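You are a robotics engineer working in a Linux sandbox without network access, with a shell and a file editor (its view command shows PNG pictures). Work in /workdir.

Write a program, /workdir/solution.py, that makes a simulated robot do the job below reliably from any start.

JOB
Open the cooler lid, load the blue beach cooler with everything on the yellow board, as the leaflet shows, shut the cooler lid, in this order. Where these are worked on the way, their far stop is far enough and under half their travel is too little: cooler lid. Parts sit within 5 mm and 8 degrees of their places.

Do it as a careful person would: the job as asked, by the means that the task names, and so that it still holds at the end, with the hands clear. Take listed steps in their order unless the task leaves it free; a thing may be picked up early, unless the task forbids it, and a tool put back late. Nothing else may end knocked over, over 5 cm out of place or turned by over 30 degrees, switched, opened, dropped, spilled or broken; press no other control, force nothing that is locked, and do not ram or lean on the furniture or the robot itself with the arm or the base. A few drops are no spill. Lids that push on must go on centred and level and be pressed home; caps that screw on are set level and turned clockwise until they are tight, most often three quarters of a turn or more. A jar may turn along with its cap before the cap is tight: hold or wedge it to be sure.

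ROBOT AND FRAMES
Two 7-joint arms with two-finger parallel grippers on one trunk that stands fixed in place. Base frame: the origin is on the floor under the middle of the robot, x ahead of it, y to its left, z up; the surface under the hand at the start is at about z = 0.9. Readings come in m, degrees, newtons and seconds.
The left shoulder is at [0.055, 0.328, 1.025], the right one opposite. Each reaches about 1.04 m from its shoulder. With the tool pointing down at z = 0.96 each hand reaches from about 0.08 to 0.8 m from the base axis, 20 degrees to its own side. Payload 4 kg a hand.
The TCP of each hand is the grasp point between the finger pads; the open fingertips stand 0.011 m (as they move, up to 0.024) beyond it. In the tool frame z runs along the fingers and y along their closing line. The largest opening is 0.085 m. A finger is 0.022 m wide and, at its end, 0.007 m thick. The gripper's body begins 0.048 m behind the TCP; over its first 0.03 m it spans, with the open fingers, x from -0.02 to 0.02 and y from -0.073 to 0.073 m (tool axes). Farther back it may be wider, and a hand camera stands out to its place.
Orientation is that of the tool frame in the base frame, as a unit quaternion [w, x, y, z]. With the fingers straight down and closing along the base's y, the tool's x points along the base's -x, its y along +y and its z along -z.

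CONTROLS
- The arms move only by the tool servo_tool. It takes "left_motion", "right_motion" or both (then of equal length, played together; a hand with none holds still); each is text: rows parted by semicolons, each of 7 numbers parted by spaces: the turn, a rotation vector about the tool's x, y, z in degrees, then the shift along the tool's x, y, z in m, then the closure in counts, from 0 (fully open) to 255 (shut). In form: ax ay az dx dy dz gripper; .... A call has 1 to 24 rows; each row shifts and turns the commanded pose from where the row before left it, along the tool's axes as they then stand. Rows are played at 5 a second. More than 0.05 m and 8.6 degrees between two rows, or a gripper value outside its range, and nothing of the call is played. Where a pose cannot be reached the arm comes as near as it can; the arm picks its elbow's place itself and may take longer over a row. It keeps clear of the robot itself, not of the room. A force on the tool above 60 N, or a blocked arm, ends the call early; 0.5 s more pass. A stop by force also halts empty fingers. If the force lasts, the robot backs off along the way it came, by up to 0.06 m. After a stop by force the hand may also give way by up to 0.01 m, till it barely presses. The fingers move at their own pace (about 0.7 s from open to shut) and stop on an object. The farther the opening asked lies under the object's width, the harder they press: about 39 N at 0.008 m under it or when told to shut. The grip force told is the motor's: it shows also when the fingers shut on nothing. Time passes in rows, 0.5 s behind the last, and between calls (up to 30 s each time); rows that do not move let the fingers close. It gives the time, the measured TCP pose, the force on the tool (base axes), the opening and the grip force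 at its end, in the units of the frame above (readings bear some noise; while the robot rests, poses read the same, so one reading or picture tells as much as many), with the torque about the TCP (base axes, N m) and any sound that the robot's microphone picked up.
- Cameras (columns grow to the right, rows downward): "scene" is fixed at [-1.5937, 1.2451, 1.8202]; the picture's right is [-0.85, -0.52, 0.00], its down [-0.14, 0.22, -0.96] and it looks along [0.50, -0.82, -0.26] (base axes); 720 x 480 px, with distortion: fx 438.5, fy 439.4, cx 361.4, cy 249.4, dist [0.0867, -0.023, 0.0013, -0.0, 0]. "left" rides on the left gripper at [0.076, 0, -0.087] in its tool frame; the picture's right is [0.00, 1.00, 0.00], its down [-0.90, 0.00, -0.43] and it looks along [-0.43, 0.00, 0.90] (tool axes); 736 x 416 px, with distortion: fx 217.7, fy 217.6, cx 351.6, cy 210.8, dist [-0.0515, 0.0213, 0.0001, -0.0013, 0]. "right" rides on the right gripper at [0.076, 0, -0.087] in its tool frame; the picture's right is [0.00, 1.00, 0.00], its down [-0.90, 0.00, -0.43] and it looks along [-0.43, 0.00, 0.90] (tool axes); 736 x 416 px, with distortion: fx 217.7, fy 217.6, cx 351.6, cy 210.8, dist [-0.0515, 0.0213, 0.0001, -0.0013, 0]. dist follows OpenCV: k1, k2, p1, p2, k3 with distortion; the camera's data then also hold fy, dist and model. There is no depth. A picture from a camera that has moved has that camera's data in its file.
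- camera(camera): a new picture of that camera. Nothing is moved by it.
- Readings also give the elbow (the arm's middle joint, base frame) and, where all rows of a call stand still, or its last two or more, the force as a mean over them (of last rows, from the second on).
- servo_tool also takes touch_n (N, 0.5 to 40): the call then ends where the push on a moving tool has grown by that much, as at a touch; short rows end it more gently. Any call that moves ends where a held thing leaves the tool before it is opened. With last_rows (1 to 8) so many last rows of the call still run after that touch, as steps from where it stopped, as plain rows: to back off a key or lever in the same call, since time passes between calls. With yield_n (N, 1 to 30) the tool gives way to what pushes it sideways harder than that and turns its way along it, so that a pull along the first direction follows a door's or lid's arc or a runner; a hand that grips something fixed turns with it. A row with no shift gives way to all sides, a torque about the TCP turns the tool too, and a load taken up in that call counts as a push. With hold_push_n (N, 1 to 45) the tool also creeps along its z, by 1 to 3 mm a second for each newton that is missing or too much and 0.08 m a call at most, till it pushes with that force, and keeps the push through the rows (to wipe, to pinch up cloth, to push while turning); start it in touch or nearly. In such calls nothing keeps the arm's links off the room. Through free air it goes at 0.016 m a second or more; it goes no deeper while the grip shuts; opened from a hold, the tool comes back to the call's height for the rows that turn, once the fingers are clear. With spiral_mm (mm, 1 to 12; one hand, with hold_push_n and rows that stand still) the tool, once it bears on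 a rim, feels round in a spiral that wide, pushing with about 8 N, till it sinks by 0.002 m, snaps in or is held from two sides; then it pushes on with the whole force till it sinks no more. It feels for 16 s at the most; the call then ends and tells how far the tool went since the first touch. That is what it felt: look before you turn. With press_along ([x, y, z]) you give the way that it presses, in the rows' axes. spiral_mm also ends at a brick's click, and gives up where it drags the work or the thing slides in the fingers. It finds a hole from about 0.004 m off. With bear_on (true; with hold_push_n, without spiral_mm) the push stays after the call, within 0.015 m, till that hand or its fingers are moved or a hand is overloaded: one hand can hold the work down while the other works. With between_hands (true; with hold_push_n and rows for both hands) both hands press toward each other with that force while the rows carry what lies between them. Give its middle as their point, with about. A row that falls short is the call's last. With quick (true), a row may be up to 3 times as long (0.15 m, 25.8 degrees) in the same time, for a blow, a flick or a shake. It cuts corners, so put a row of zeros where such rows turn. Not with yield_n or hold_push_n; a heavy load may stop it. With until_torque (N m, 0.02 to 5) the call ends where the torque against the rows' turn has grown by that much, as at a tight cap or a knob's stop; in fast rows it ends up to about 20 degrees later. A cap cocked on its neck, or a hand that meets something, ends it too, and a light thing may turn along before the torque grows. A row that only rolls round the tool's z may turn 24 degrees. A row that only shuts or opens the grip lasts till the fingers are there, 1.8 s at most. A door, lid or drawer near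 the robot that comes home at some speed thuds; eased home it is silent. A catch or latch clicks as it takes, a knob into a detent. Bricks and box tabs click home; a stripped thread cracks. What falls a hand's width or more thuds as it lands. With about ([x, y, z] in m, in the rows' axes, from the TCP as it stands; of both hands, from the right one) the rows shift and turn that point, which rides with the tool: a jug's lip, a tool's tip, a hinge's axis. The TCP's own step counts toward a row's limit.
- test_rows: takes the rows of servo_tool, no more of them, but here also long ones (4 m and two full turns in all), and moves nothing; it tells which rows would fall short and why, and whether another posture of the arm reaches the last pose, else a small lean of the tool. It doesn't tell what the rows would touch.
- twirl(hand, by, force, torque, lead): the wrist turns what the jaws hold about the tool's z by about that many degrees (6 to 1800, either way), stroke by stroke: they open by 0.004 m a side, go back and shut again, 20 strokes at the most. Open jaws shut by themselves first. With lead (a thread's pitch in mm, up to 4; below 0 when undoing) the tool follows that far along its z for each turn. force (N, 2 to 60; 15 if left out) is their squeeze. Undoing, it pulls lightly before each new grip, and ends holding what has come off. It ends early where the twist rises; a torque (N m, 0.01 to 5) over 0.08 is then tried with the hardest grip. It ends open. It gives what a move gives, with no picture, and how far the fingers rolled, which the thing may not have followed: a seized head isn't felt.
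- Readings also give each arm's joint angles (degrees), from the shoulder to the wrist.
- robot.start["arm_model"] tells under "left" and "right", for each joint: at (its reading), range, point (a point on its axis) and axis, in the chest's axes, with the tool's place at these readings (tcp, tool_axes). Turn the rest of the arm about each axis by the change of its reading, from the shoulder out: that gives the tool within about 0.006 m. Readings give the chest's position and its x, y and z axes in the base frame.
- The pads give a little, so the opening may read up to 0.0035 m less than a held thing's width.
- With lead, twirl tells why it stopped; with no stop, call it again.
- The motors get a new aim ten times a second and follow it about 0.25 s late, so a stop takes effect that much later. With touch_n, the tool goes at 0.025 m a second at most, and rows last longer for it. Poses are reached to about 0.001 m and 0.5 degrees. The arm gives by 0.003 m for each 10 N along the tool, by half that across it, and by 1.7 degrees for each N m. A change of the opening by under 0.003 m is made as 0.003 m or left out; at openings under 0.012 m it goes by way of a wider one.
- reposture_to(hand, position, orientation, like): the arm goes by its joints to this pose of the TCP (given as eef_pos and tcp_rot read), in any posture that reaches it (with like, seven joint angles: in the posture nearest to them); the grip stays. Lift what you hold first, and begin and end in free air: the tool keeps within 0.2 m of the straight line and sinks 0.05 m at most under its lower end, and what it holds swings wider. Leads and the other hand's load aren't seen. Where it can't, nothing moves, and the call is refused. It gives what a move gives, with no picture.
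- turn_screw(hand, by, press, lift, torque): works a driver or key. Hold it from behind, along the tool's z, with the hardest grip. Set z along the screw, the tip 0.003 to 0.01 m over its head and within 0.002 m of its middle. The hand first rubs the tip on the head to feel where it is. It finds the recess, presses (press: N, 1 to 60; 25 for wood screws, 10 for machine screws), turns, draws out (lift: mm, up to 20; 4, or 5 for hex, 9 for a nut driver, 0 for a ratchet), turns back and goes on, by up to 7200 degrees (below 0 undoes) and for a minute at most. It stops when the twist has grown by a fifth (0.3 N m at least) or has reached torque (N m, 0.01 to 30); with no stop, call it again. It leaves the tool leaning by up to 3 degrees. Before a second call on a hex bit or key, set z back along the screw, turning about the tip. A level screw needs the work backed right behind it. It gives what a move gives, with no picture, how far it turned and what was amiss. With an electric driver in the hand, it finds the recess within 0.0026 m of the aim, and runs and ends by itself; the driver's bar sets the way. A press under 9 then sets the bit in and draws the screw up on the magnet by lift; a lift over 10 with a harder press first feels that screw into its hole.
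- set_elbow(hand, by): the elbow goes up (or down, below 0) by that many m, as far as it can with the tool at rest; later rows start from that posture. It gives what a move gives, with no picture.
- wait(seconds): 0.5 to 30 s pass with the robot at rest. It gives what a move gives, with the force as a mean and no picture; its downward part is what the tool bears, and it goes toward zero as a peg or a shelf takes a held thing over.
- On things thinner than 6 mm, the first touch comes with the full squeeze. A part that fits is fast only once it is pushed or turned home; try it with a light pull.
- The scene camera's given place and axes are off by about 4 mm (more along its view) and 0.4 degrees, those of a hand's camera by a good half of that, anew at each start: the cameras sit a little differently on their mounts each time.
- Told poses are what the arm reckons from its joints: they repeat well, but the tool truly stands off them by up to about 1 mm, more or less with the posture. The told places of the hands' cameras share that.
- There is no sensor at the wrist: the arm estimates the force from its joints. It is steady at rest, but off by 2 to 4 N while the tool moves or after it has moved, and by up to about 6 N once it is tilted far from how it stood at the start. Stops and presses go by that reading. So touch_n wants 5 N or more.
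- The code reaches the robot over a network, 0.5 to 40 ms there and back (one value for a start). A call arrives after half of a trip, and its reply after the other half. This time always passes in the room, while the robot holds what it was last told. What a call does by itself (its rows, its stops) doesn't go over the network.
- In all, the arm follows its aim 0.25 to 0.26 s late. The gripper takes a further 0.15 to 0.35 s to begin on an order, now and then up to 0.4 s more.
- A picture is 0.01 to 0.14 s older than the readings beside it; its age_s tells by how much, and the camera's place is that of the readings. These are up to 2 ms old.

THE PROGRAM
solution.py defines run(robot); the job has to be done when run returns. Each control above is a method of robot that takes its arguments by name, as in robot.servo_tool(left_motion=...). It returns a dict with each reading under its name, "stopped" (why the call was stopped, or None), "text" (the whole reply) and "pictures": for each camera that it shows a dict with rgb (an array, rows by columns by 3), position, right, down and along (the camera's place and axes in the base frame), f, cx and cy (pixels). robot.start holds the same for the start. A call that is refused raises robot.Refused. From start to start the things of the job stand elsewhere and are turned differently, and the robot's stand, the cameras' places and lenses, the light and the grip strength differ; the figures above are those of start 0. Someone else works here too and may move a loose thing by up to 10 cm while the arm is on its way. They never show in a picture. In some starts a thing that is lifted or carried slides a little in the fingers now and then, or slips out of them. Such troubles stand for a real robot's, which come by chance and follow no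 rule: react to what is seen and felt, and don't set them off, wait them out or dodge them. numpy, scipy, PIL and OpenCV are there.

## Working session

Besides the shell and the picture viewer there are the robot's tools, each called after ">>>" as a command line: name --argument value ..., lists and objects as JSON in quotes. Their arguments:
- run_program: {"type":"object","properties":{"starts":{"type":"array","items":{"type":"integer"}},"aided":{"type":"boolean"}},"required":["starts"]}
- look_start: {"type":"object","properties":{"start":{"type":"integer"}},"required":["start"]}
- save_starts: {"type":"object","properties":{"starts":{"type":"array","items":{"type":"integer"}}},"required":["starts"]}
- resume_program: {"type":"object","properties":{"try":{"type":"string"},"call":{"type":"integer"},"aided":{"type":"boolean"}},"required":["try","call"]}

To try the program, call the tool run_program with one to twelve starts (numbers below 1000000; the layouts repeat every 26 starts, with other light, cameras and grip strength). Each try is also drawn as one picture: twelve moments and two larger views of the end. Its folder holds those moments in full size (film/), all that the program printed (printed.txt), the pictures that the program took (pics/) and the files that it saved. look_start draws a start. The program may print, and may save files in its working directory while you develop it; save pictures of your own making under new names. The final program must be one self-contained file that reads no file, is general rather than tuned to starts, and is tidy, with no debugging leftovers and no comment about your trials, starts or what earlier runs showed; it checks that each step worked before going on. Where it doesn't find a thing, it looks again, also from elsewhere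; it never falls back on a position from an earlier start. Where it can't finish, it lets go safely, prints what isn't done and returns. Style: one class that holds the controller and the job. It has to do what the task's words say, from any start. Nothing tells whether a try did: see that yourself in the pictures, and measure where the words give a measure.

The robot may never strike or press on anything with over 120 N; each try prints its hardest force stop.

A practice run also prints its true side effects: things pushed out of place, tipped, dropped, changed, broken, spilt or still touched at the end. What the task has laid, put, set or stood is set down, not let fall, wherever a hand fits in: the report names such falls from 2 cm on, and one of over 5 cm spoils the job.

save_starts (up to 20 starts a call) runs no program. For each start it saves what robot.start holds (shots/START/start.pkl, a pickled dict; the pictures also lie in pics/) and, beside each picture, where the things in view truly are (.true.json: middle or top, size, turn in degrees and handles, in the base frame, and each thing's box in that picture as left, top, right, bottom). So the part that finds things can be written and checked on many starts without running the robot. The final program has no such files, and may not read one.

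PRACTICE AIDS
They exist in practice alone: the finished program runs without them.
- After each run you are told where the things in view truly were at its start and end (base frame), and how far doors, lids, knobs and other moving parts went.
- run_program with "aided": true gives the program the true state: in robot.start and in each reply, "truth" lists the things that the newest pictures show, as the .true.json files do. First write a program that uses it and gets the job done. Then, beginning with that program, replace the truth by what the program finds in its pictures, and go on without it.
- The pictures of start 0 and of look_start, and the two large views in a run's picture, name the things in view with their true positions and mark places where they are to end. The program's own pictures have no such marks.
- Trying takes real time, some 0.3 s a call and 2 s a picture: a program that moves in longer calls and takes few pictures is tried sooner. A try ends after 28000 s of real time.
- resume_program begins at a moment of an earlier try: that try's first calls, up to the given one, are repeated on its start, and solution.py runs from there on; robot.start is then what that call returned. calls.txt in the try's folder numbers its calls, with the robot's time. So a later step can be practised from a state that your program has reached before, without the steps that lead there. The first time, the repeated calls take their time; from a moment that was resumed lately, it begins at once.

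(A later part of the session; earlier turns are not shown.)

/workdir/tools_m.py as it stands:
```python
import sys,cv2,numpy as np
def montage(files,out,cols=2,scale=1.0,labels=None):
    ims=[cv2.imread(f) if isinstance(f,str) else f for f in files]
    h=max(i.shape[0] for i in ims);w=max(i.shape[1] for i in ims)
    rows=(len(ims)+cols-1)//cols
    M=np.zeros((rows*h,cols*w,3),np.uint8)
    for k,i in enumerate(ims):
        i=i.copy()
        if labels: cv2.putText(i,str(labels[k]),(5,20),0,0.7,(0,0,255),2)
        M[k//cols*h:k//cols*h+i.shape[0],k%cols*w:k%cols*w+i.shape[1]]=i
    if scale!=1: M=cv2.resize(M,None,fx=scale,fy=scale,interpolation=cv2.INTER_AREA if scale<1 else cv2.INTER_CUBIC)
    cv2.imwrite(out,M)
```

View /workdir/v/m.png

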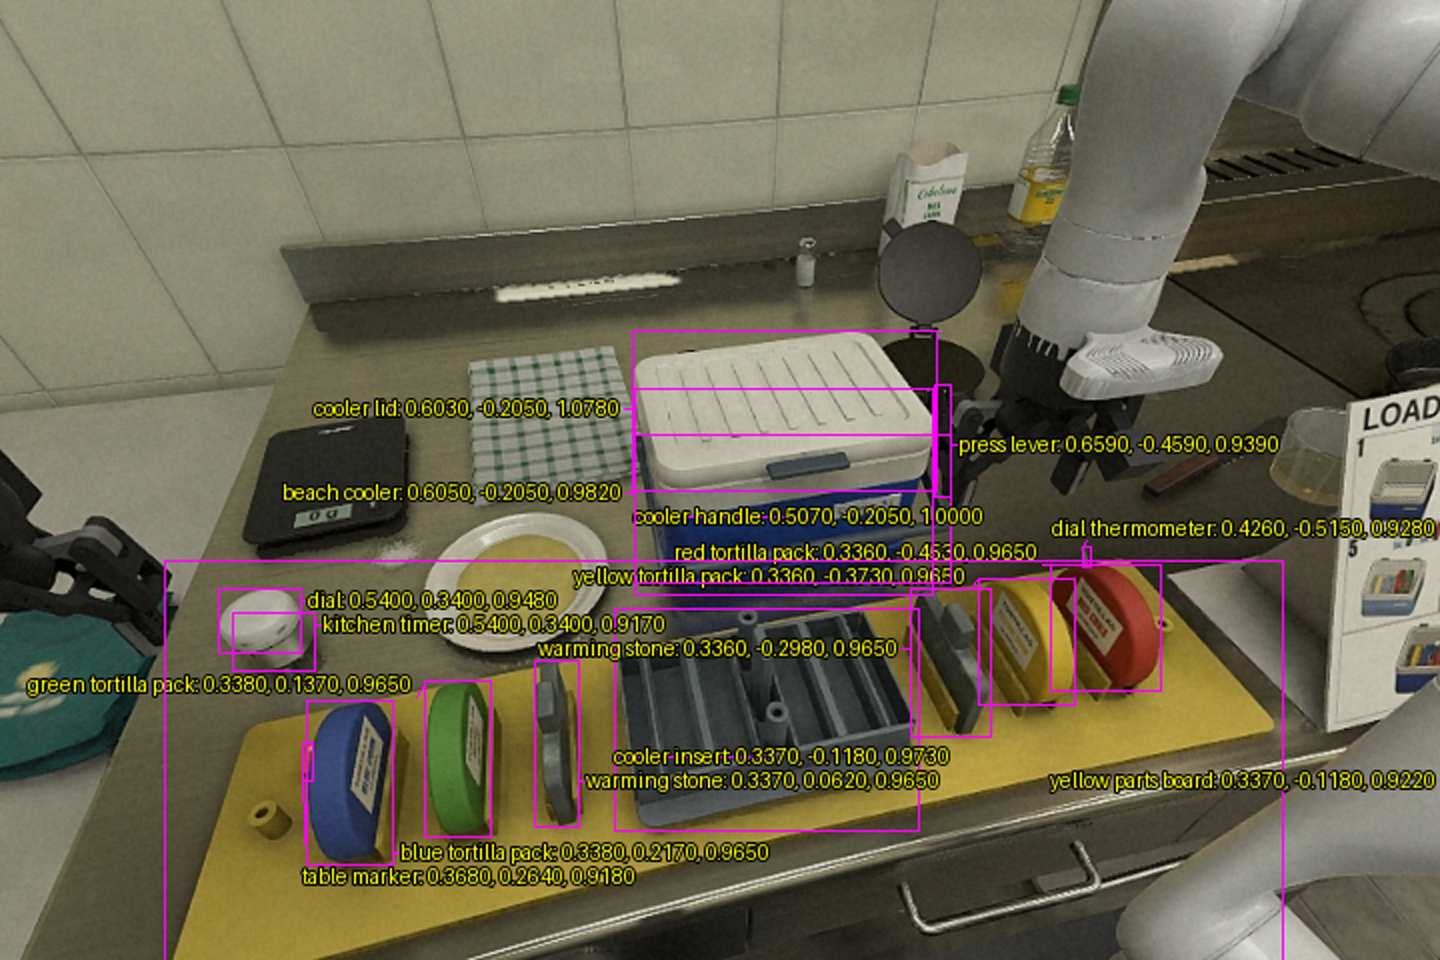

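View /workdir/v/m2.png

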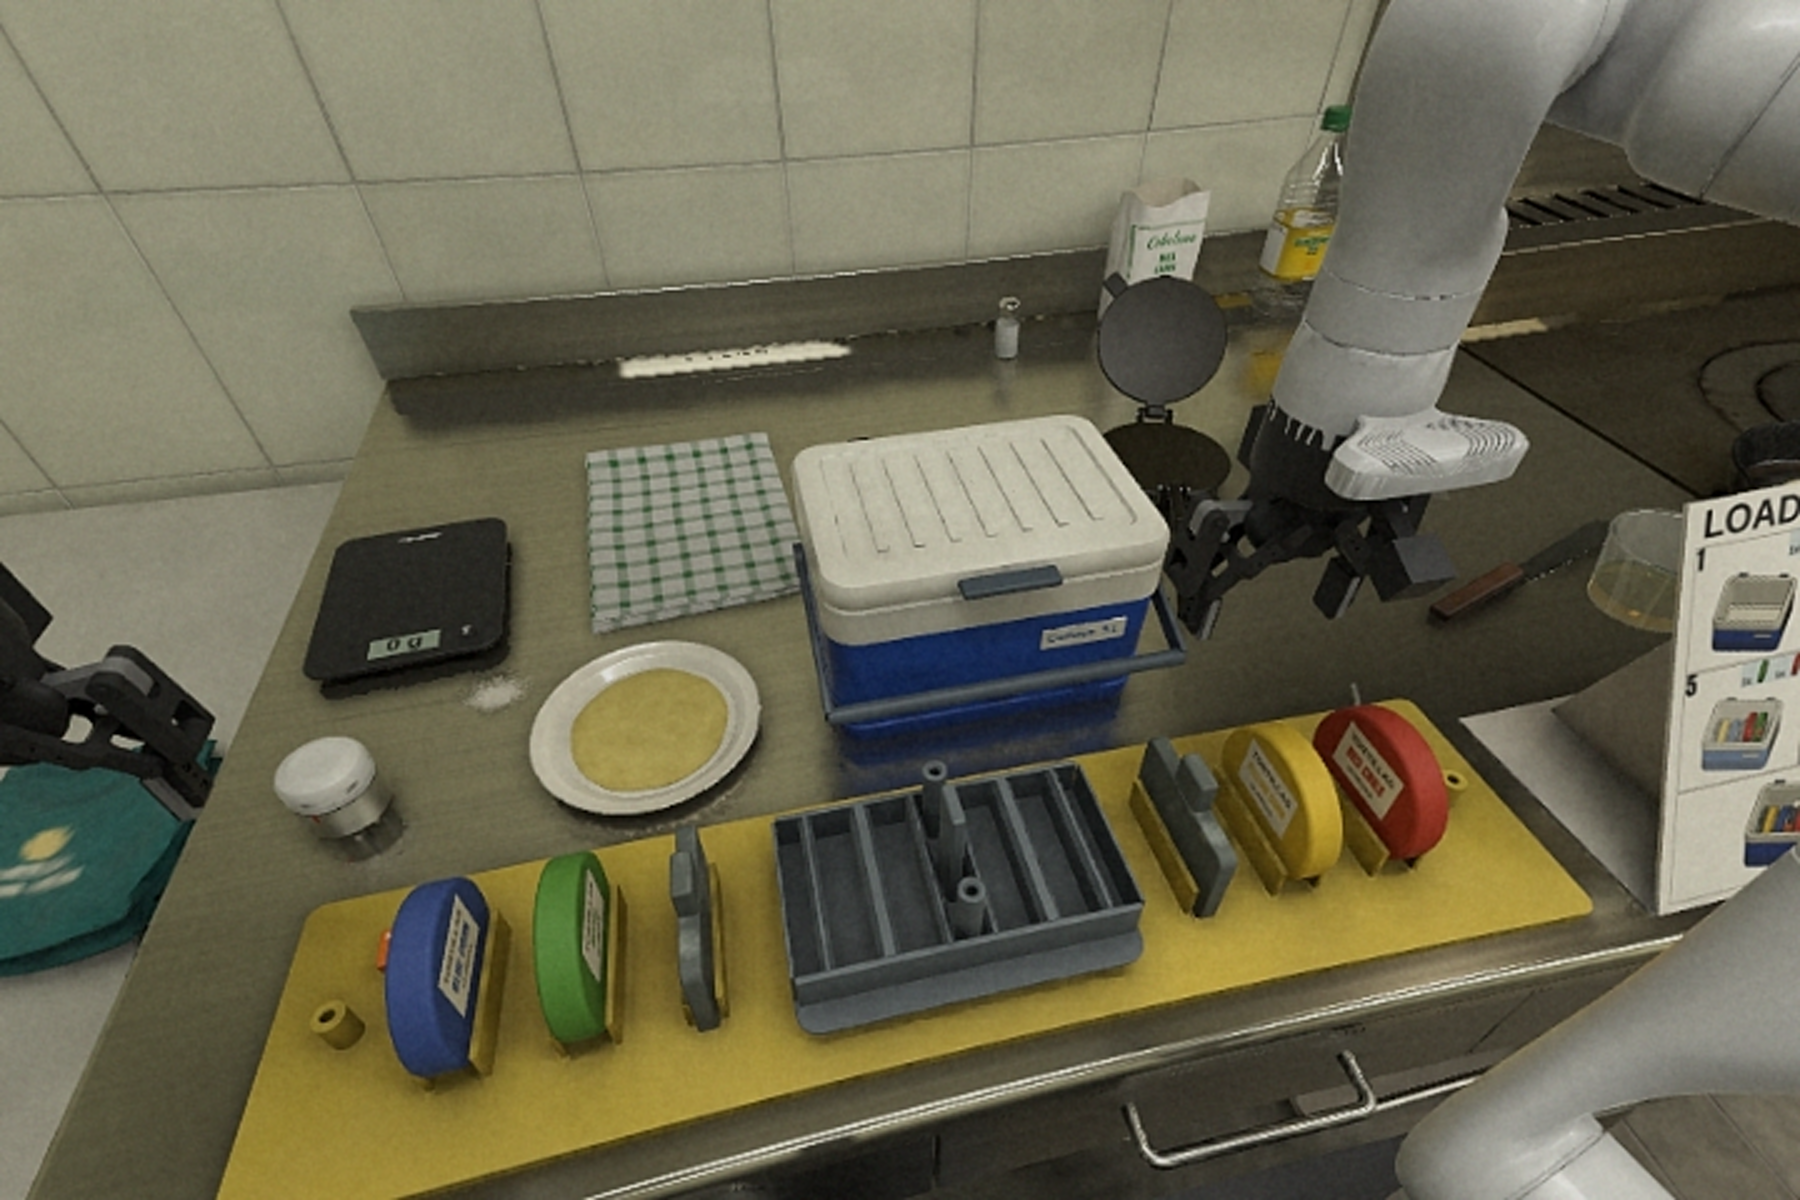

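```bash
cd /workdir && mkdir -p dev && cat > dev/base.py <<'E'
import numpy as np, cv2, pickle, time
from scipy.spatial.transform import Rotation as Rot

def quat_R(q):
    return Rot.from_quat([q[1], q[2], q[3], q[0]]).as_matrix()
def R_quat(R):
    x,y,z,w = Rot.from_matrix(R).as_quat(); return [float(w),float(x),float(y),float(z)]
def rot(axis, deg):
    a = {'x':[1,0,0],'y':[0,1,0],'z':[0,0,1]}[axis] if isinstance(axis,str) else axis
    a = np.array(a,float); a/=np.linalg.norm(a)
    return Rot.from_rotvec(a*np.radians(deg)).as_matrix()
DOWN = np.diag([-1.,1.,-1.])

class Bot:
    def __init__(s, robot):
        s.robot=robot; s.r=robot.start; s.grip={'left':0,'right':0}; s.n=0
    def pose(s,h):
        return np.array(s.r[h+'_eef_pos'],float), quat_R(s.r[h+'_tcp_rot'])
    def rows(s,h,p1,R1,g,step=0.04,ang=7.5,start=None):
        p0,R0=start or s.pose(h)
        rv=Rot.from_matrix(R0.T@R1).as_rotvec()
        n=int(max(1,np.ceil(np.linalg.norm(p1-p0)/step),np.ceil(np.degrees(np.linalg.norm(rv))/ang)))
        out=[];R=R0
        for i in range(n):
            d=R.T@(p1-p0)/n
            out.append([*np.degrees(rv/n),*d,g])
            R=R@Rot.from_rotvec(rv/n).as_matrix()
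        return out
    def text(s,rows):
        return '; '.join(' '.join(f'{v:.5f}' for v in r[:6])+f' {int(r[6])}' for r in rows)
    def play(s,h,rows,**kw):
        for i in range(0,len(rows),24):
            s.r=s.robot.servo_tool(**{h+'_motion':s.text(rows[i:i+24])},**kw)
            if s.r['stopped']: print('stopped',s.r['stopped']); break
        return s.r
    def move(s,h,p,R=None,g=None,step=0.04,ang=7.5,**kw):
        if g is not None: s.grip[h]=g
        if R is None: R=s.pose(h)[1]
        p=np.array(p,float)
        s.play(h,s.rows(h,p,R,s.grip[h],step,ang),**kw)
        q,Q=s.pose(h)
        print(h,'to',p.round(4),'err',((q-p)*1000).round(1),'ang',np.degrees(Rot.from_matrix(Q@R.T).as_rotvec()).round(2),'F',s.r[h+'_force'],'w',s.r[h+'_gripper_width'],'J',s.r[h+'_joint angles'],'t',s.r['time_s'])
        return s.r
    def setgrip(s,h,g):
        s.grip[h]=g
        return s.play(h,[[0,0,0,0,0,0,g]])
    def pic(s,c):
        r=s.robot.camera(camera=c)
        return r['pictures'][c]
E
cat > dev/e1.py <<'E'
def run(robot):
    b=Bot(robot)
    h='right'
    b.move(h,[0.3,-0.45,1.3],DOWN)
    print(b.r['text']); print(b.r.keys(), b.r['pictures'].keys() if b.r.get('pictures') else None)
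    b.pic(h)
    b.move(h,[0.15,-0.75,1.3],rot('y',-30)@DOWN)
    b.pic(h)
    b.move(h,[0.12,-0.8,1.2],rot('y',-50)@DOWN)
    b.pic(h)
    b.pic('scene')
E
cat dev/base.py dev/e1.py > solution.py
```

```text
(no output)
```

>>> run_program --starts '[1]' --aided true

```text
start 1: the program ran to its end; ended at 4 s after 7 calls; force stops 0; side effects: none; picture: runs/004_start1/film.png
truly, at the start (base frame, m): cooler lid middle [0.603, -0.205, 1.078], turned to -0.0 degrees (shut 0.0, open 108.0); cooler insert middle [0.337, -0.118, 0.973], turned -90.0 degrees; warming stone middle [0.337, 0.062, 0.965], turned -90.0 degrees; warming stone middle [0.336, -0.298, 0.965], turned -90.0 degrees; yellow tortilla pack middle [0.336, -0.373, 0.965], turned -90.0 degrees; blue tortilla pack middle [0.338, 0.217, 0.965], turned -90.0 degrees; red tortilla pack middle [0.336, -0.453, 0.965], turned -90.0 degrees; green tortilla pack middle [0.338, 0.137, 0.965], turned -90.0 degrees; dial thermometer middle [0.426, -0.515, 0.928], turned -116.0 degrees; table marker middle [0.368, 0.264, 0.918], turned 95.0 degrees; cooler handle middle [0.507, -0.205, 1.0], turned to 112.0 degrees (shut 112.0, open 0.0); dial middle [0.54, 0.34, 0.948], turned to 0.0 degrees (shut 0.0, open 355.0); kitchen timer middle [0.54, 0.34, 0.917], turned -100.0 degrees; beach cooler middle [0.605, -0.205, 0.982], turned -90.0 degrees; yellow parts board middle [0.337, -0.118, 0.922], turned -90.0 degrees; press lever middle [0.659, -0.459, 0.939], turned to 183.0 degrees (shut 0.0, open 183.0)
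truly, at the end (base frame, m): cooler lid middle [0.603, -0.205, 1.078], turned to -0.0 degrees (shut 0.0, open 108.0); cooler insert middle [0.337, -0.118, 0.973], turned -90.0 degrees; warming stone middle [0.337, 0.062, 0.965], turned -90.0 degrees; warming stone middle [0.336, -0.298, 0.965], turned -90.0 degrees; yellow tortilla pack middle [0.336, -0.373, 0.965], turned -90.0 degrees; blue tortilla pack middle [0.338, 0.217, 0.965], turned -90.0 degrees; red tortilla pack middle [0.336, -0.453, 0.965], turned -90.0 degrees; green tortilla pack middle [0.338, 0.137, 0.965], turned -90.0 degrees; dial thermometer middle [0.426, -0.515, 0.928], turned -116.0 degrees; table marker middle [0.368, 0.264, 0.918], turned 95.0 degrees; dial middle [0.54, 0.34, 0.948], turned to 0.0 degrees (shut 0.0, open 355.0); kitchen timer middle [0.54, 0.34, 0.917], turned -100.0 degrees; cooler leaflet middle [0.324, -0.825, 1.033], turned -88.0 degrees; tortilla middle [0.565, 0.1, 0.906], its own corners [[0.618, 0.055, 0.906], [0.61, 0.153, 0.906], [0.511, 0.145, 0.906], [0.52, 0.046, 0.906]], 100% lying open; white plate middle [0.565, 0.1, 0.91], turned -90.0 degrees; kitchen scale tare button middle [0.718, 0.269, 0.919], slid to -0.0 (shut 0.0, open 0.002)
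truly, parts that move: cooler lid turns from 0 (shut) to 108 (open) degrees: -0 at the start, -0 to -0 on the way, -0 at the end; cooler handle turns from 112 (shut) to 0 (open) degrees: 112 at the start, 112 to 112 on the way, 112 at the end; dial turns from 0 (shut) to 355 (open) degrees: 0 at the start, 0 to 0 on the way, 0 at the end; press lever turns from 0 (shut) to 183 (open) degrees: 183 at the start, 183 to 183 on the way, 183 at the end; kitchen scale tare button slides from 0 (shut) to 2 (open) mm: -0 at the start, -0 to -0 on the way, -0 at the end; left drawer slides from 0 (shut) to 380 (open) mm: 0 at the start, 0 to 0 on the way, 0 at the end
right to [ 0.3  -0.45  1.3 ] err [ 14.5  23.4 -35.4] ang [ 0.11 -0.23 -0.23] F [2.7, -0.6, 0.1] w 0.0851 J [75.7, -18.3, 63.7, 69.4, 18.4, 117.5, 175.4] t 1.8
time_s: 1.8
left_eef_pos: [0.3745, 0.3352, 1.1301]
left_tcp_rot: [0.002, 0.004, 1.0, 0.0]
left_force: [0.3, 0.3, 0.3]
left_wrist_torque: [-0.06, 0.04, -0.09]
left_gripper_width: 0.0851
left_finger_force: 0.1
left_joint angles: [-108.7, -20.1, -77.9, 89.8, -19.8, 94.2, -149.7]
left_elbow: [0.098, 0.1839, 1.4179]
right_eef_pos: [0.3145, -0.4266, 1.2646]
right_tcp_rot: [0.002, 0.002, 1.0, 0.001]
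right_force: [2.7, -0.6, 0.1]
right_wrist_torque: [0.11, 0.44, -0.01]
right_gripper_width: 0.0851
right_finger_force: 0.1
right_joint angles: [75.7, -18.3, 63.7, 69.4, 18.4, 117.5, 175.4]
right_elbow: [0.0369, -0.455, 1.426]
right hand out of reach, approached as far as the arm can: row 5 (row 5: joint 6, 7 at its end (1 is at the shoulder); short by 0.009 m and 0.0 degrees)
right joints allow a turn about the tool's z of: [360.0, 0.0]
chest position: [0.0, 0.0002, 1.0248]
chest axes: [[1.0, 0.0, 0.0], [0.0, 1.0, -0.0001], [0.0, 0.0001, 1.0]]
head pan, tilt: [-12.7, 43.3]
dict_keys(['stopped', 'text', 'time_s', 'left_eef_pos', 'left_tcp_rot', 'left_force', 'left_wrist_torque', 'left_gripper_width', 'left_finger_force', 'left_joint angles', 'left_elbow', 'right_eef_pos', 'right_tcp_rot', 'right_force', 'right_wrist_torque', 'right_gripper_width', 'right_finger_force', 'right_joint angles', 'right_elbow', 'right hand out of reach, approached as far as the arm can', "right joints allow a turn about the tool's z of", 'chest position', 'chest axes', 'head pan, tilt', 'truth', 'pictures']) None
right to [ 0.15 -0.75  1.3 ] err [143.1 280.7 -32.7] ang [-0.05 25.53 -0.25] F [1.6, 0.9, -0.3] w 0.0851 J [69.1, -25.3, 53.9, 71.2, 24.6, 117.5, 175.4] t 2.8
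right to [ 0.12 -0.8   1.2 ] err [100.5 192.   37. ] ang [-0.06 25.76 -0.41] F [1.9, -0.8, 0.2] w 0.0851 J [61.6, -54.7, 31.2, 80.8, 46.0, 117.4, 175.3] t 4.3
```

```bash
cd /workdir && ls -R runs/004_start1 && cat runs/004_start1/calls.txt && python3 -c "
from tools_m import *
import glob
montage(sorted(glob.glob('runs/004_start1/pics/*.png'))[-4:],'v/m.png',2,1)
"
```

```text
runs/004_start1:
calls.txt
film
film.png
pics
printed.txt
solution.py

runs/004_start1/film:
00_0s.png
01_0s.png
02_0s.png
03_4s.png
04_4s.png
05_4s.png
06_4s.png
07_4s.png
08_4s.png
09_4s.png
10_4s.png
11_4s.png

runs/004_start1/pics:
000_left.json
000_left.png
000_right.json
000_right.png
000_scene.json
000_scene.png
002_right.json
002_right.png
004_right.json
004_right.png
006_right.json
006_right.png
007_scene.json
007_scene.png
1 1.8 s servo_tool
2 1.8 s camera
3 2.8 s servo_tool
4 2.8 s camera
5 4.3 s servo_tool
6 4.3 s camera
7 4.3 s camera
```

View /workdir/runs/004_start1/film.png

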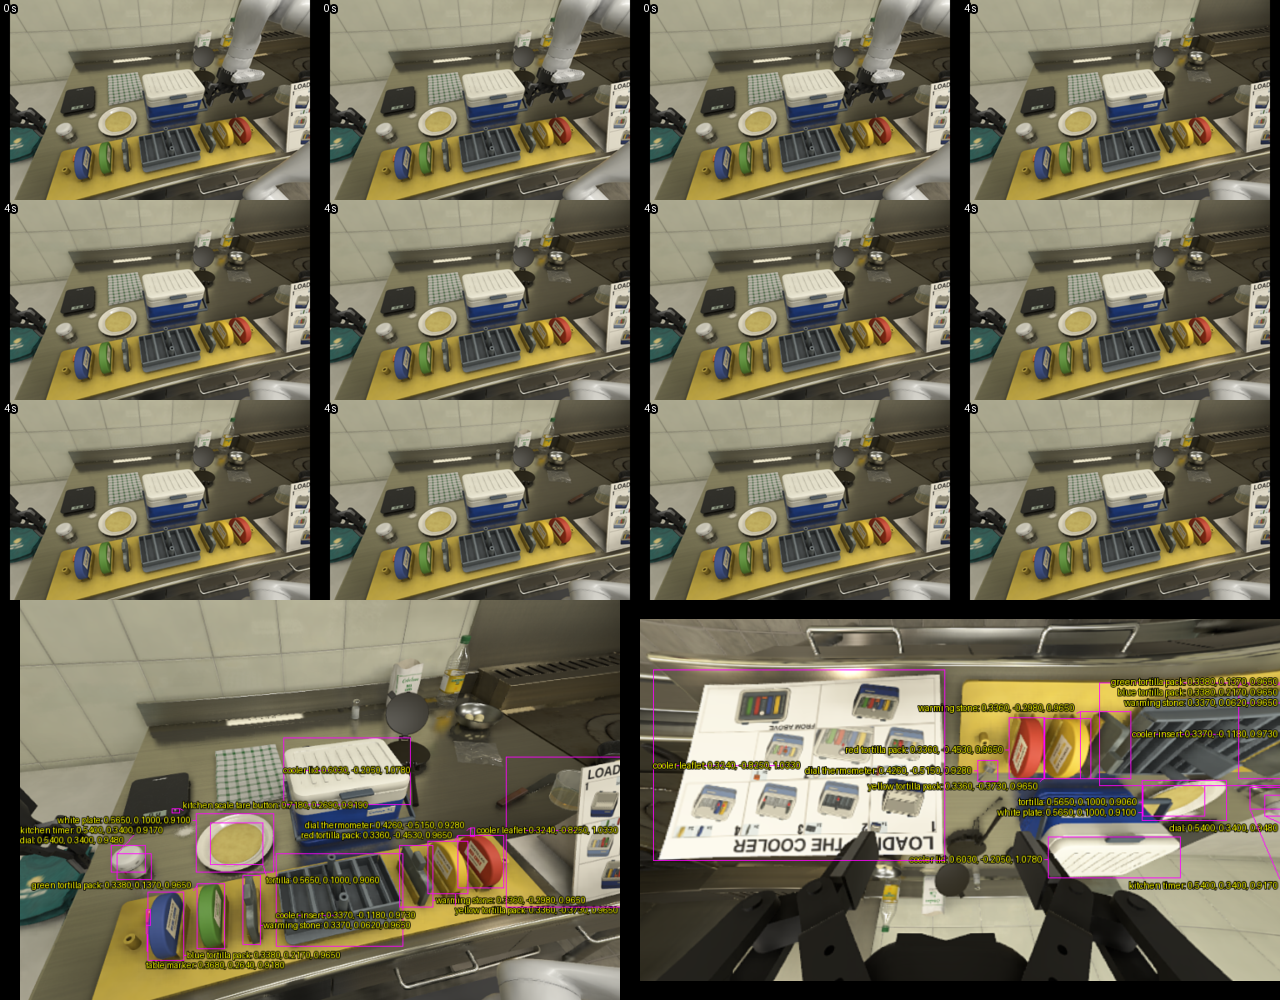

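```bash
cd /workdir && cat >> dev/base.py <<'E'

class Arm:
    def __init__(s, m, chest):
        s.q0=np.array(m['at'],float); s.lim=np.array(m['range'],float)
        s.pt=np.array(m['point'],float)+chest; s.ax=np.array(m['axis'],float)
        s.ax/=np.linalg.norm(s.ax,axis=1)[:,None]
        s.tcp=np.array(m['tcp'],float)+chest
        s.R0=Rot.from_matrix(np.array(m['tool_axes'],float).T).as_matrix()
    def fk(s,q):
        Rs=Rot.from_rotvec(s.ax*np.radians(np.asarray(q)-s.q0)[:,None]).as_matrix()
        R=np.eye(3);t=np.zeros(3);P=np.zeros((7,3));A=np.zeros((7,3))
        for i in range(7):
            P[i]=R@s.pt[i]+t;A[i]=R@s.ax[i]
            t=t+R@(s.pt[i]-Rs[i]@s.pt[i]);R=R@Rs[i]
        return R@s.tcp+t,R@s.R0,P,A
    def ik(s,p,R,q,margin=3,it=60):
        q=np.array(q,float)
        lo,hi=s.lim[:,0]+margin,s.lim[:,1]-margin
        for _ in range(it):
            p1,R1,P,A=s.fk(q)
            e=np.r_[p-p1,0.3*Rot.from_matrix(R@R1.T).as_rotvec()]
            if np.linalg.norm(e)<2e-4: return q,0.
            J=np.vstack([np.cross(A,p1-P).T,0.3*A.T])
            dq=J.T@np.linalg.solve(J@J.T+1e-4*np.eye(6),e)
            blocked=((q<=lo)&(dq<0))|((q>=hi)&(dq>0))
            if blocked.any():
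                J[:,blocked]=0
                dq=J.T@np.linalg.solve(J@J.T+1e-4*np.eye(6),e)
            dq=np.degrees(dq);dq*=min(1,20/np.abs(dq).max())
            q=np.clip(q+dq,lo,hi)
        return q,np.linalg.norm(e)
E
cat > dev/k1.py <<'E'
exec(open('dev/base.py').read())
st=pickle.load(open('shots/1/start.pkl','rb'))
A={h:Arm(st['arm_model'][h],np.array(st['chest position'])) for h in('left','right')}
np.set_printoptions(precision=3,suppress=True,linewidth=150)
p,R,P,ax=A['right'].fk([61.6, -54.7, 31.2, 80.8, 46.0, 117.4, 175.3]);print(p,R)
p,R,P,ax=A['right'].fk([0]*7);print(p,R,P,ax)
p,R,P,ax=A['left'].fk([0]*7);print(p,R,P,ax)
rng=np.random.default_rng(0)
def sols(h,p,R,n=40):
    out=[]
    for _ in range(n):
        q=rng.uniform(A[h].lim[:,0],A[h].lim[:,1])
        q,e=A[h].ik(np.array(p),R,q)
        if e==0: out.append(q)
    return out
for R in [rot('y',-60)@DOWN,rot('y',-60)@DOWN@rot('z',180),rot('y',-30)@DOWN@rot('z',180)]:
  print()
  for q in sols('right',[0.2,-0.825,1.1],R,20): print(q.round(0),A['right'].fk(q)[2][3])
E
python3 dev/k1.py; cat runs/004_start1/pics/006_right.json
```

```text
[ 0.221 -0.608  1.237] [[-0.913  0.006  0.409]
 [ 0.004  1.    -0.005]
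 [-0.409 -0.003 -0.913]]
[ 0.06  -0.328  2.069] [[-1. -0. -0.]
 [ 0. -1.  0.]
 [-0.  0.  1.]] [[ 0.06  -0.33   0.896]
 [ 0.06  -0.335  1.025]
 [ 0.06  -0.342  1.235]
 [ 0.06  -0.335  1.446]
 [ 0.06  -0.329  1.654]
 [ 0.06  -0.329  1.76 ]
 [ 0.06  -0.329  1.927]] [[ 0.  0.  1.]
 [-0.  1.  0.]
 [ 0. -0. -1.]
 [ 0.  1. -0.]
 [ 0. -0. -1.]
 [ 0.  1. -0.]
 [ 0. -0. -1.]]
[0.06  0.329 2.069] [[-1.  0.  0.]
 [-0. -1. -0.]
 [ 0. -0.  1.]] [[0.06  0.33  0.896]
 [0.06  0.335 1.025]
 [0.06  0.342 1.235]
 [0.06  0.336 1.446]
 [0.06  0.329 1.654]
 [0.06  0.329 1.76 ]
 [0.06  0.329 1.927]] [[ 0.  0. -1.]
 [ 0.  1.  0.]
 [-0.  0.  1.]
 [-0.  1.  0.]
 [-0. -0.  1.]
 [-0.  1.  0.]
 [ 0. -0.  1.]]

[ 61. -33. 161.  82. -48.  85. -66.] [-0.033 -0.538  1.379]
[  36.  -64.   87.   83.   10.   66. -112.] [-0.235 -0.561  1.218]
[-76.  39.  51.  83. -77. 113. -53.] [ 0.119 -0.591  1.349]
[  38.  -70.   78.   83. -158.  -69.   58.] [-0.246 -0.578  1.173]
[-74.  40.  54.  83. -78. 114. -52.] [ 0.126 -0.594  1.346]
[  51.  -91.   43.   83.   57.   89. -148.] [-0.201 -0.66   1.022]
[-136.   46.  -61.   80.  -22.   69.  -87.] [-0.161 -0.532  1.32 ]
[-80.  36.  42.  83. -73. 107. -54.] [ 0.096 -0.579  1.362]
[ 42. -43. 123.  83. 153. -72.  98.] [-0.137 -0.53   1.338]
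[ 67. -32. 170.  82. 128. -88. 117.] [-0.012 -0.542  1.381]
[ 37. -51. 106.  83. 169. -67.  86.] [-0.19  -0.538  1.292]
[ 41. -44. 120.  83. -24.  71. -84.] [-0.147 -0.53   1.332]
[ 100.  -39. -131.   80.  104. -113.  127.] [ 0.123 -0.593  1.347]

[  36.  -62.   89.   83. -172.  -66. -111.] [-0.231 -0.558  1.226]
[-102.   32.    5.   82.  121.  -92.  -61.] [ 0.01  -0.548  1.381]
[  36.  -63.   88.   83. -171.  -66. -111.] [-0.232 -0.558  1.224]
[-79.  37.  44.  83. -74. 108. 126.] [ 0.1   -0.581  1.36 ]
[ 101.  -40. -130.   81.  -76.  114.  128.] [ 0.126 -0.595  1.346]
[-140.   62.  -90.   80. -172.  -66. -110.] [-0.231 -0.558  1.226]
[-117.   34.  -21.   81.  132.  -82.  -68.] [-0.052 -0.535  1.375]
[ 68. -32. 172.  82. 127. -89. -63.] [-0.007 -0.544  1.381]
[ 101.  -40. -130.   80.  104. -114.  -52.] [ 0.126 -0.594  1.346]
[ 52. -36. 144.  83. -40.  79. 109.] [-0.077 -0.532  1.368]

[ 64. -76.  43.  72.  70. 113.  26.] [-0.114 -0.699  1.128]
[ 114.  -33. -128.   70.  127. -101.  -69.] [ 0.167 -0.535  1.377]
[-126.   53.  -94.   69.   33.   86.   49.] [-0.147 -0.592  1.281]
[ 122.  -43. -101.   69.  -68.  114.  118.] [ 0.224 -0.569  1.33 ]
[ 119.  -37. -114.   69.  -60.  107.  115.] [ 0.197 -0.55   1.356]
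[ 118.  -37. -116.   69.  120. -106.  -65.] [ 0.194 -0.548  1.359]
[ 60. -31. 134.  72. 172. -80. -99.] [-0.032 -0.521  1.389]
[ 101.  -27. -154.   70.  139.  -92.  -76.] [ 0.114 -0.519  1.397]
[ 122.  -42. -103.   69.  -68.  113.  118.] [ 0.221 -0.567  1.333]
[  51.  -40.  107.   72. -169.  -80. -115.] [-0.098 -0.546  1.35 ]
{"position": [0.1151, -0.607, 1.2855], "right": [0.0071, 1.0, -0.0029], "down": [0.6466, -0.0024, 0.7628], "along": [0.7628, -0.0073, -0.6466], "f": 217.7, "cx": 351.6, "cy": 210.8, "fy": 217.6, "dist": [-0.0515, 0.0213, 0.0001, -0.0013, 0], "model": "radial", "age_s": 0.033}
```

```bash
cd /workdir && cat >> dev/base.py <<'E'

def repost(b,h,p,R,like=None):
    kw={} if like is None else {'like':[float(v) for v in like]}
    b.r=b.robot.reposture_to(hand=h,position=[float(v) for v in p],orientation=R_quat(R),**kw)
    q,Q=b.pose(h)
    print(h,'repost',np.round(p,3),'err',((q-p)*1000).round(1),'J',b.r[h+'_joint angles'],'t',b.r['time_s'],b.r['stopped'])
def truth(r,name):
    return [t for t in r['truth'] if t['name']==name] if isinstance(r['truth'],list) else [t for t in r['truth']['things'] if t['name']==name]
E
cat > dev/e1.py <<'E'
def run(robot):
    b=Bot(robot)
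    h='right'
    c=np.array(truth(robot.start,'cooler lid')[0]['centre'])
    L=c+np.array([0.324-0.603,-0.825+0.205,0]);L[2]=1.033
    b.move(h,[0.3,-0.45,1.2],rot('y',-20)@DOWN)
    R=rot('y',-60)@DOWN@rot('z',180)
    repost(b,h,L+[-0.14,0,0.09],R,[52,-36,144,83,-40,79,109])
    r=robot.camera(camera=h); print(truth(r,'cooler leaflet'))
    up=np.array([0.5,0,0.866]);n=np.array([-0.866,0,0.5])
    for u,v in [(0.06,0.1),(0.06,0),(0.06,-0.1),(-0.04,-0.1),(-0.04,0),(-0.04,0.1),(-0.13,0.07),(-0.13,-0.07)]:
        b.move(h,L+(u-0.03)*up+[0,v,0]+0.035*n,R)
        b.pic(h)
E
cat dev/base.py dev/e1.py > solution.py
```

```text
(no output)
```

>>> run_program --starts '[1]' --aided true

```text
start 1: the program ran to its end; ended at 18 s after 19 calls; force stops 0; side effects: none; picture: runs/005_start1/film.png
truly, at the start (base frame, m): cooler lid middle [0.603, -0.205, 1.078], turned to -0.0 degrees (shut 0.0, open 108.0); cooler insert middle [0.337, -0.118, 0.973], turned -90.0 degrees; warming stone middle [0.337, 0.062, 0.965], turned -90.0 degrees; warming stone middle [0.336, -0.298, 0.965], turned -90.0 degrees; yellow tortilla pack middle [0.336, -0.373, 0.965], turned -90.0 degrees; blue tortilla pack middle [0.338, 0.217, 0.965], turned -90.0 degrees; red tortilla pack middle [0.336, -0.453, 0.965], turned -90.0 degrees; green tortilla pack middle [0.338, 0.137, 0.965], turned -90.0 degrees; dial thermometer middle [0.426, -0.515, 0.928], turned -116.0 degrees; table marker middle [0.368, 0.264, 0.918], turned 95.0 degrees; cooler handle middle [0.507, -0.205, 1.0], turned to 112.0 degrees (shut 112.0, open 0.0); dial middle [0.54, 0.34, 0.948], turned to 0.0 degrees (shut 0.0, open 355.0); kitchen timer middle [0.54, 0.34, 0.917],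 turned -100.0 degrees; beach cooler middle [0.605, -0.205, 0.982], turned -90.0 degrees; yellow parts board middle [0.337, -0.118, 0.922], turned -90.0 degrees; press lever middle [0.659, -0.459, 0.939], turned to 183.0 degrees (shut 0.0, open 183.0)
truly, at the end (base frame, m): cooler lid middle [0.603, -0.205, 1.078], turned to -0.0 degrees (shut 0.0, open 108.0); cooler insert middle [0.337, -0.118, 0.973], turned -90.0 degrees; warming stone middle [0.337, 0.062, 0.965], turned -90.0 degrees; warming stone middle [0.336, -0.298, 0.965], turned -90.0 degrees; yellow tortilla pack middle [0.336, -0.373, 0.965], turned -90.0 degrees; blue tortilla pack middle [0.338, 0.217, 0.965], turned -90.0 degrees; red tortilla pack middle [0.336, -0.453, 0.965], turned -90.0 degrees; green tortilla pack middle [0.338, 0.137, 0.965], turned -90.0 degrees; dial thermometer middle [0.426, -0.515, 0.928], turned -116.0 degrees; table marker middle [0.368, 0.264, 0.918], turned 95.0 degrees; cooler leaflet middle [0.327, -0.833, 1.033], turned -89.0 degrees; right drawer middle [0.369, -0.791, 0.754], slid to 0.0 (shut 0.0, open 0.38); dial middle [0.54, 0.34, 0.948], turned to 0.0 degrees (shut 0.0, open 355.0); kitchen timer middle [0.54, 0.34, 0.917], turned -100.0 degrees; deli cup middle [0.511, -0.885, 0.938], turned -90.0 degrees; offset spatula middle [0.575, -0.811, 0.914], turned -73.0 degrees
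truly, parts that move: cooler lid turns from 0 (shut) to 108 (open) degrees: -0 at the start, -0 to -0 on the way, -0 at the end; cooler handle turns from 112 (shut) to 0 (open) degrees: 112 at the start, 112 to 112 on the way, 112 at the end; dial turns from 0 (shut) to 355 (open) degrees: 0 at the start, 0 to 0 on the way, 0 at the end; press lever turns from 0 (shut) to 183 (open) degrees: 183 at the start, 183 to 183 on the way, 183 at the end; kitchen scale tare button slides from 0 (shut) to 2 (open) mm: -0 at the start, -0 to -0 on the way, -0 at the end; right drawer slides from 0 (shut) to 380 (open) mm: 0 at the start, 0 to 0 on the way, 0 at the end
right to [ 0.3  -0.45  1.2 ] err [0.8 0.3 0.2] ang [ 0.13 -0.04 -0.09] F [2.8, -1.7, -0.1] w 0.0851 J [72.6, -44.3, 31.7, 96.5, 36.9, 103.8, 149.2] t 2.1
right repost [ 0.184 -0.825  1.123] err [0.6 0.5 0.1] J [46.7, -37.0, 136.3, 79.6, -35.9, 80.5, 103.5] t 7.5 None
[{'name': 'cooler leaflet', 'centre': [0.327, -0.833, 1.033], 'size': [0.42, 0.193, 0.265], 'yaw': -89.0, 'tilt': 0, 'foot_top_z': [0.9, 1.165]}]
right to [ 0.3087 -0.725   1.0765] err [-1.2 -1.1 -1.2] ang [ 0.04 -0.16  0.16] F [1.0, -0.4, 1.7] w 0.0851 J [48.6, -27.0, 130.6, 108.0, -48.0, 59.5, 113.9] t 9.7
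right to [ 0.3087 -0.825   1.0765] err [ 0.4 -0.3  0.7] ang [ 0.   0.1 -0. ] F [0.6, -1.4, 2.2] w 0.0851 J [59.2, -37.4, 136.5, 88.5, -40.0, 62.6, 104.2] t 10.8
right to [ 0.3087 -0.925   1.0765] err [-0.6  0.7 -0.3] ang [-0.04  0.1  -0.16] F [1.1, 0.8, 2.0] w 0.0851 J [68.2, -48.9, 140.6, 64.5, -33.0, 70.5, 95.4] t 12.1
right to [ 0.2587 -0.925   0.9899] err [0.  0.1 1.7] ang [-0.24 -0.26 -0.27] F [2.1, 0.5, 3.5] w 0.0851 J [63.0, -55.1, 141.2, 70.0, -31.9, 67.3, 105.6] t 13.2
right to [ 0.2587 -0.825   0.9899] err [-0.9 -0.6 -0.4] ang [0.26 0.41 0.02] F [1.7, -1.2, 1.6] w 0.0851 J [54.4, -45.7, 137.7, 93.4, -36.8, 58.7, 114.4] t 14.5
right to [ 0.2587 -0.725   0.9899] err [-0.9  0.  -0.1] ang [-0.2  -0.   -0.11] F [2.4, 1.0, 0.7] w 0.0851 J [44.2, -37.8, 132.2, 113.9, -43.4, 52.2, 125.0] t 15.6
right to [ 0.2137 -0.755   0.9119] err [3.4 1.5 3.6] ang [-0.03 -0.67  0.51] F [3.8, 2.9, 12.1] w 0.0857 J [44.9, -50.2, 137.5, 108.9, -36.7, 50.8, 129.9] t 16.7
right to [ 0.2137 -0.895   0.9119] err [0.1 3.8 3.5] ang [0.84 0.1  0.62] F [1.3, 11.4, 17.6] w 0.086 J [57.9, -59.1, 143.5, 77.7, -31.3, 64.8, 115.6] t 18.1
```

```bash
cd /workdir && python3 -c "
from tools_m import *
import glob
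fs=sorted(glob.glob('runs/005_start1/pics/*right.png'));print(fs)
montage([fs[1]],'v/m.png',1,2.5)
montage([cv2.imread(f)[:,100:620] for f in fs[2:]],'v/m2.png',3,1.25)
"
```

```text
['runs/005_start1/pics/000_right.png', 'runs/005_start1/pics/004_right.png', 'runs/005_start1/pics/006_right.png', 'runs/005_start1/pics/008_right.png', 'runs/005_start1/pics/010_right.png', 'runs/005_start1/pics/013_right.png', 'runs/005_start1/pics/015_right.png', 'runs/005_start1/pics/017_right.png', 'runs/005_start1/pics/019_right.png', 'runs/005_start1/pics/021_right.png']
```

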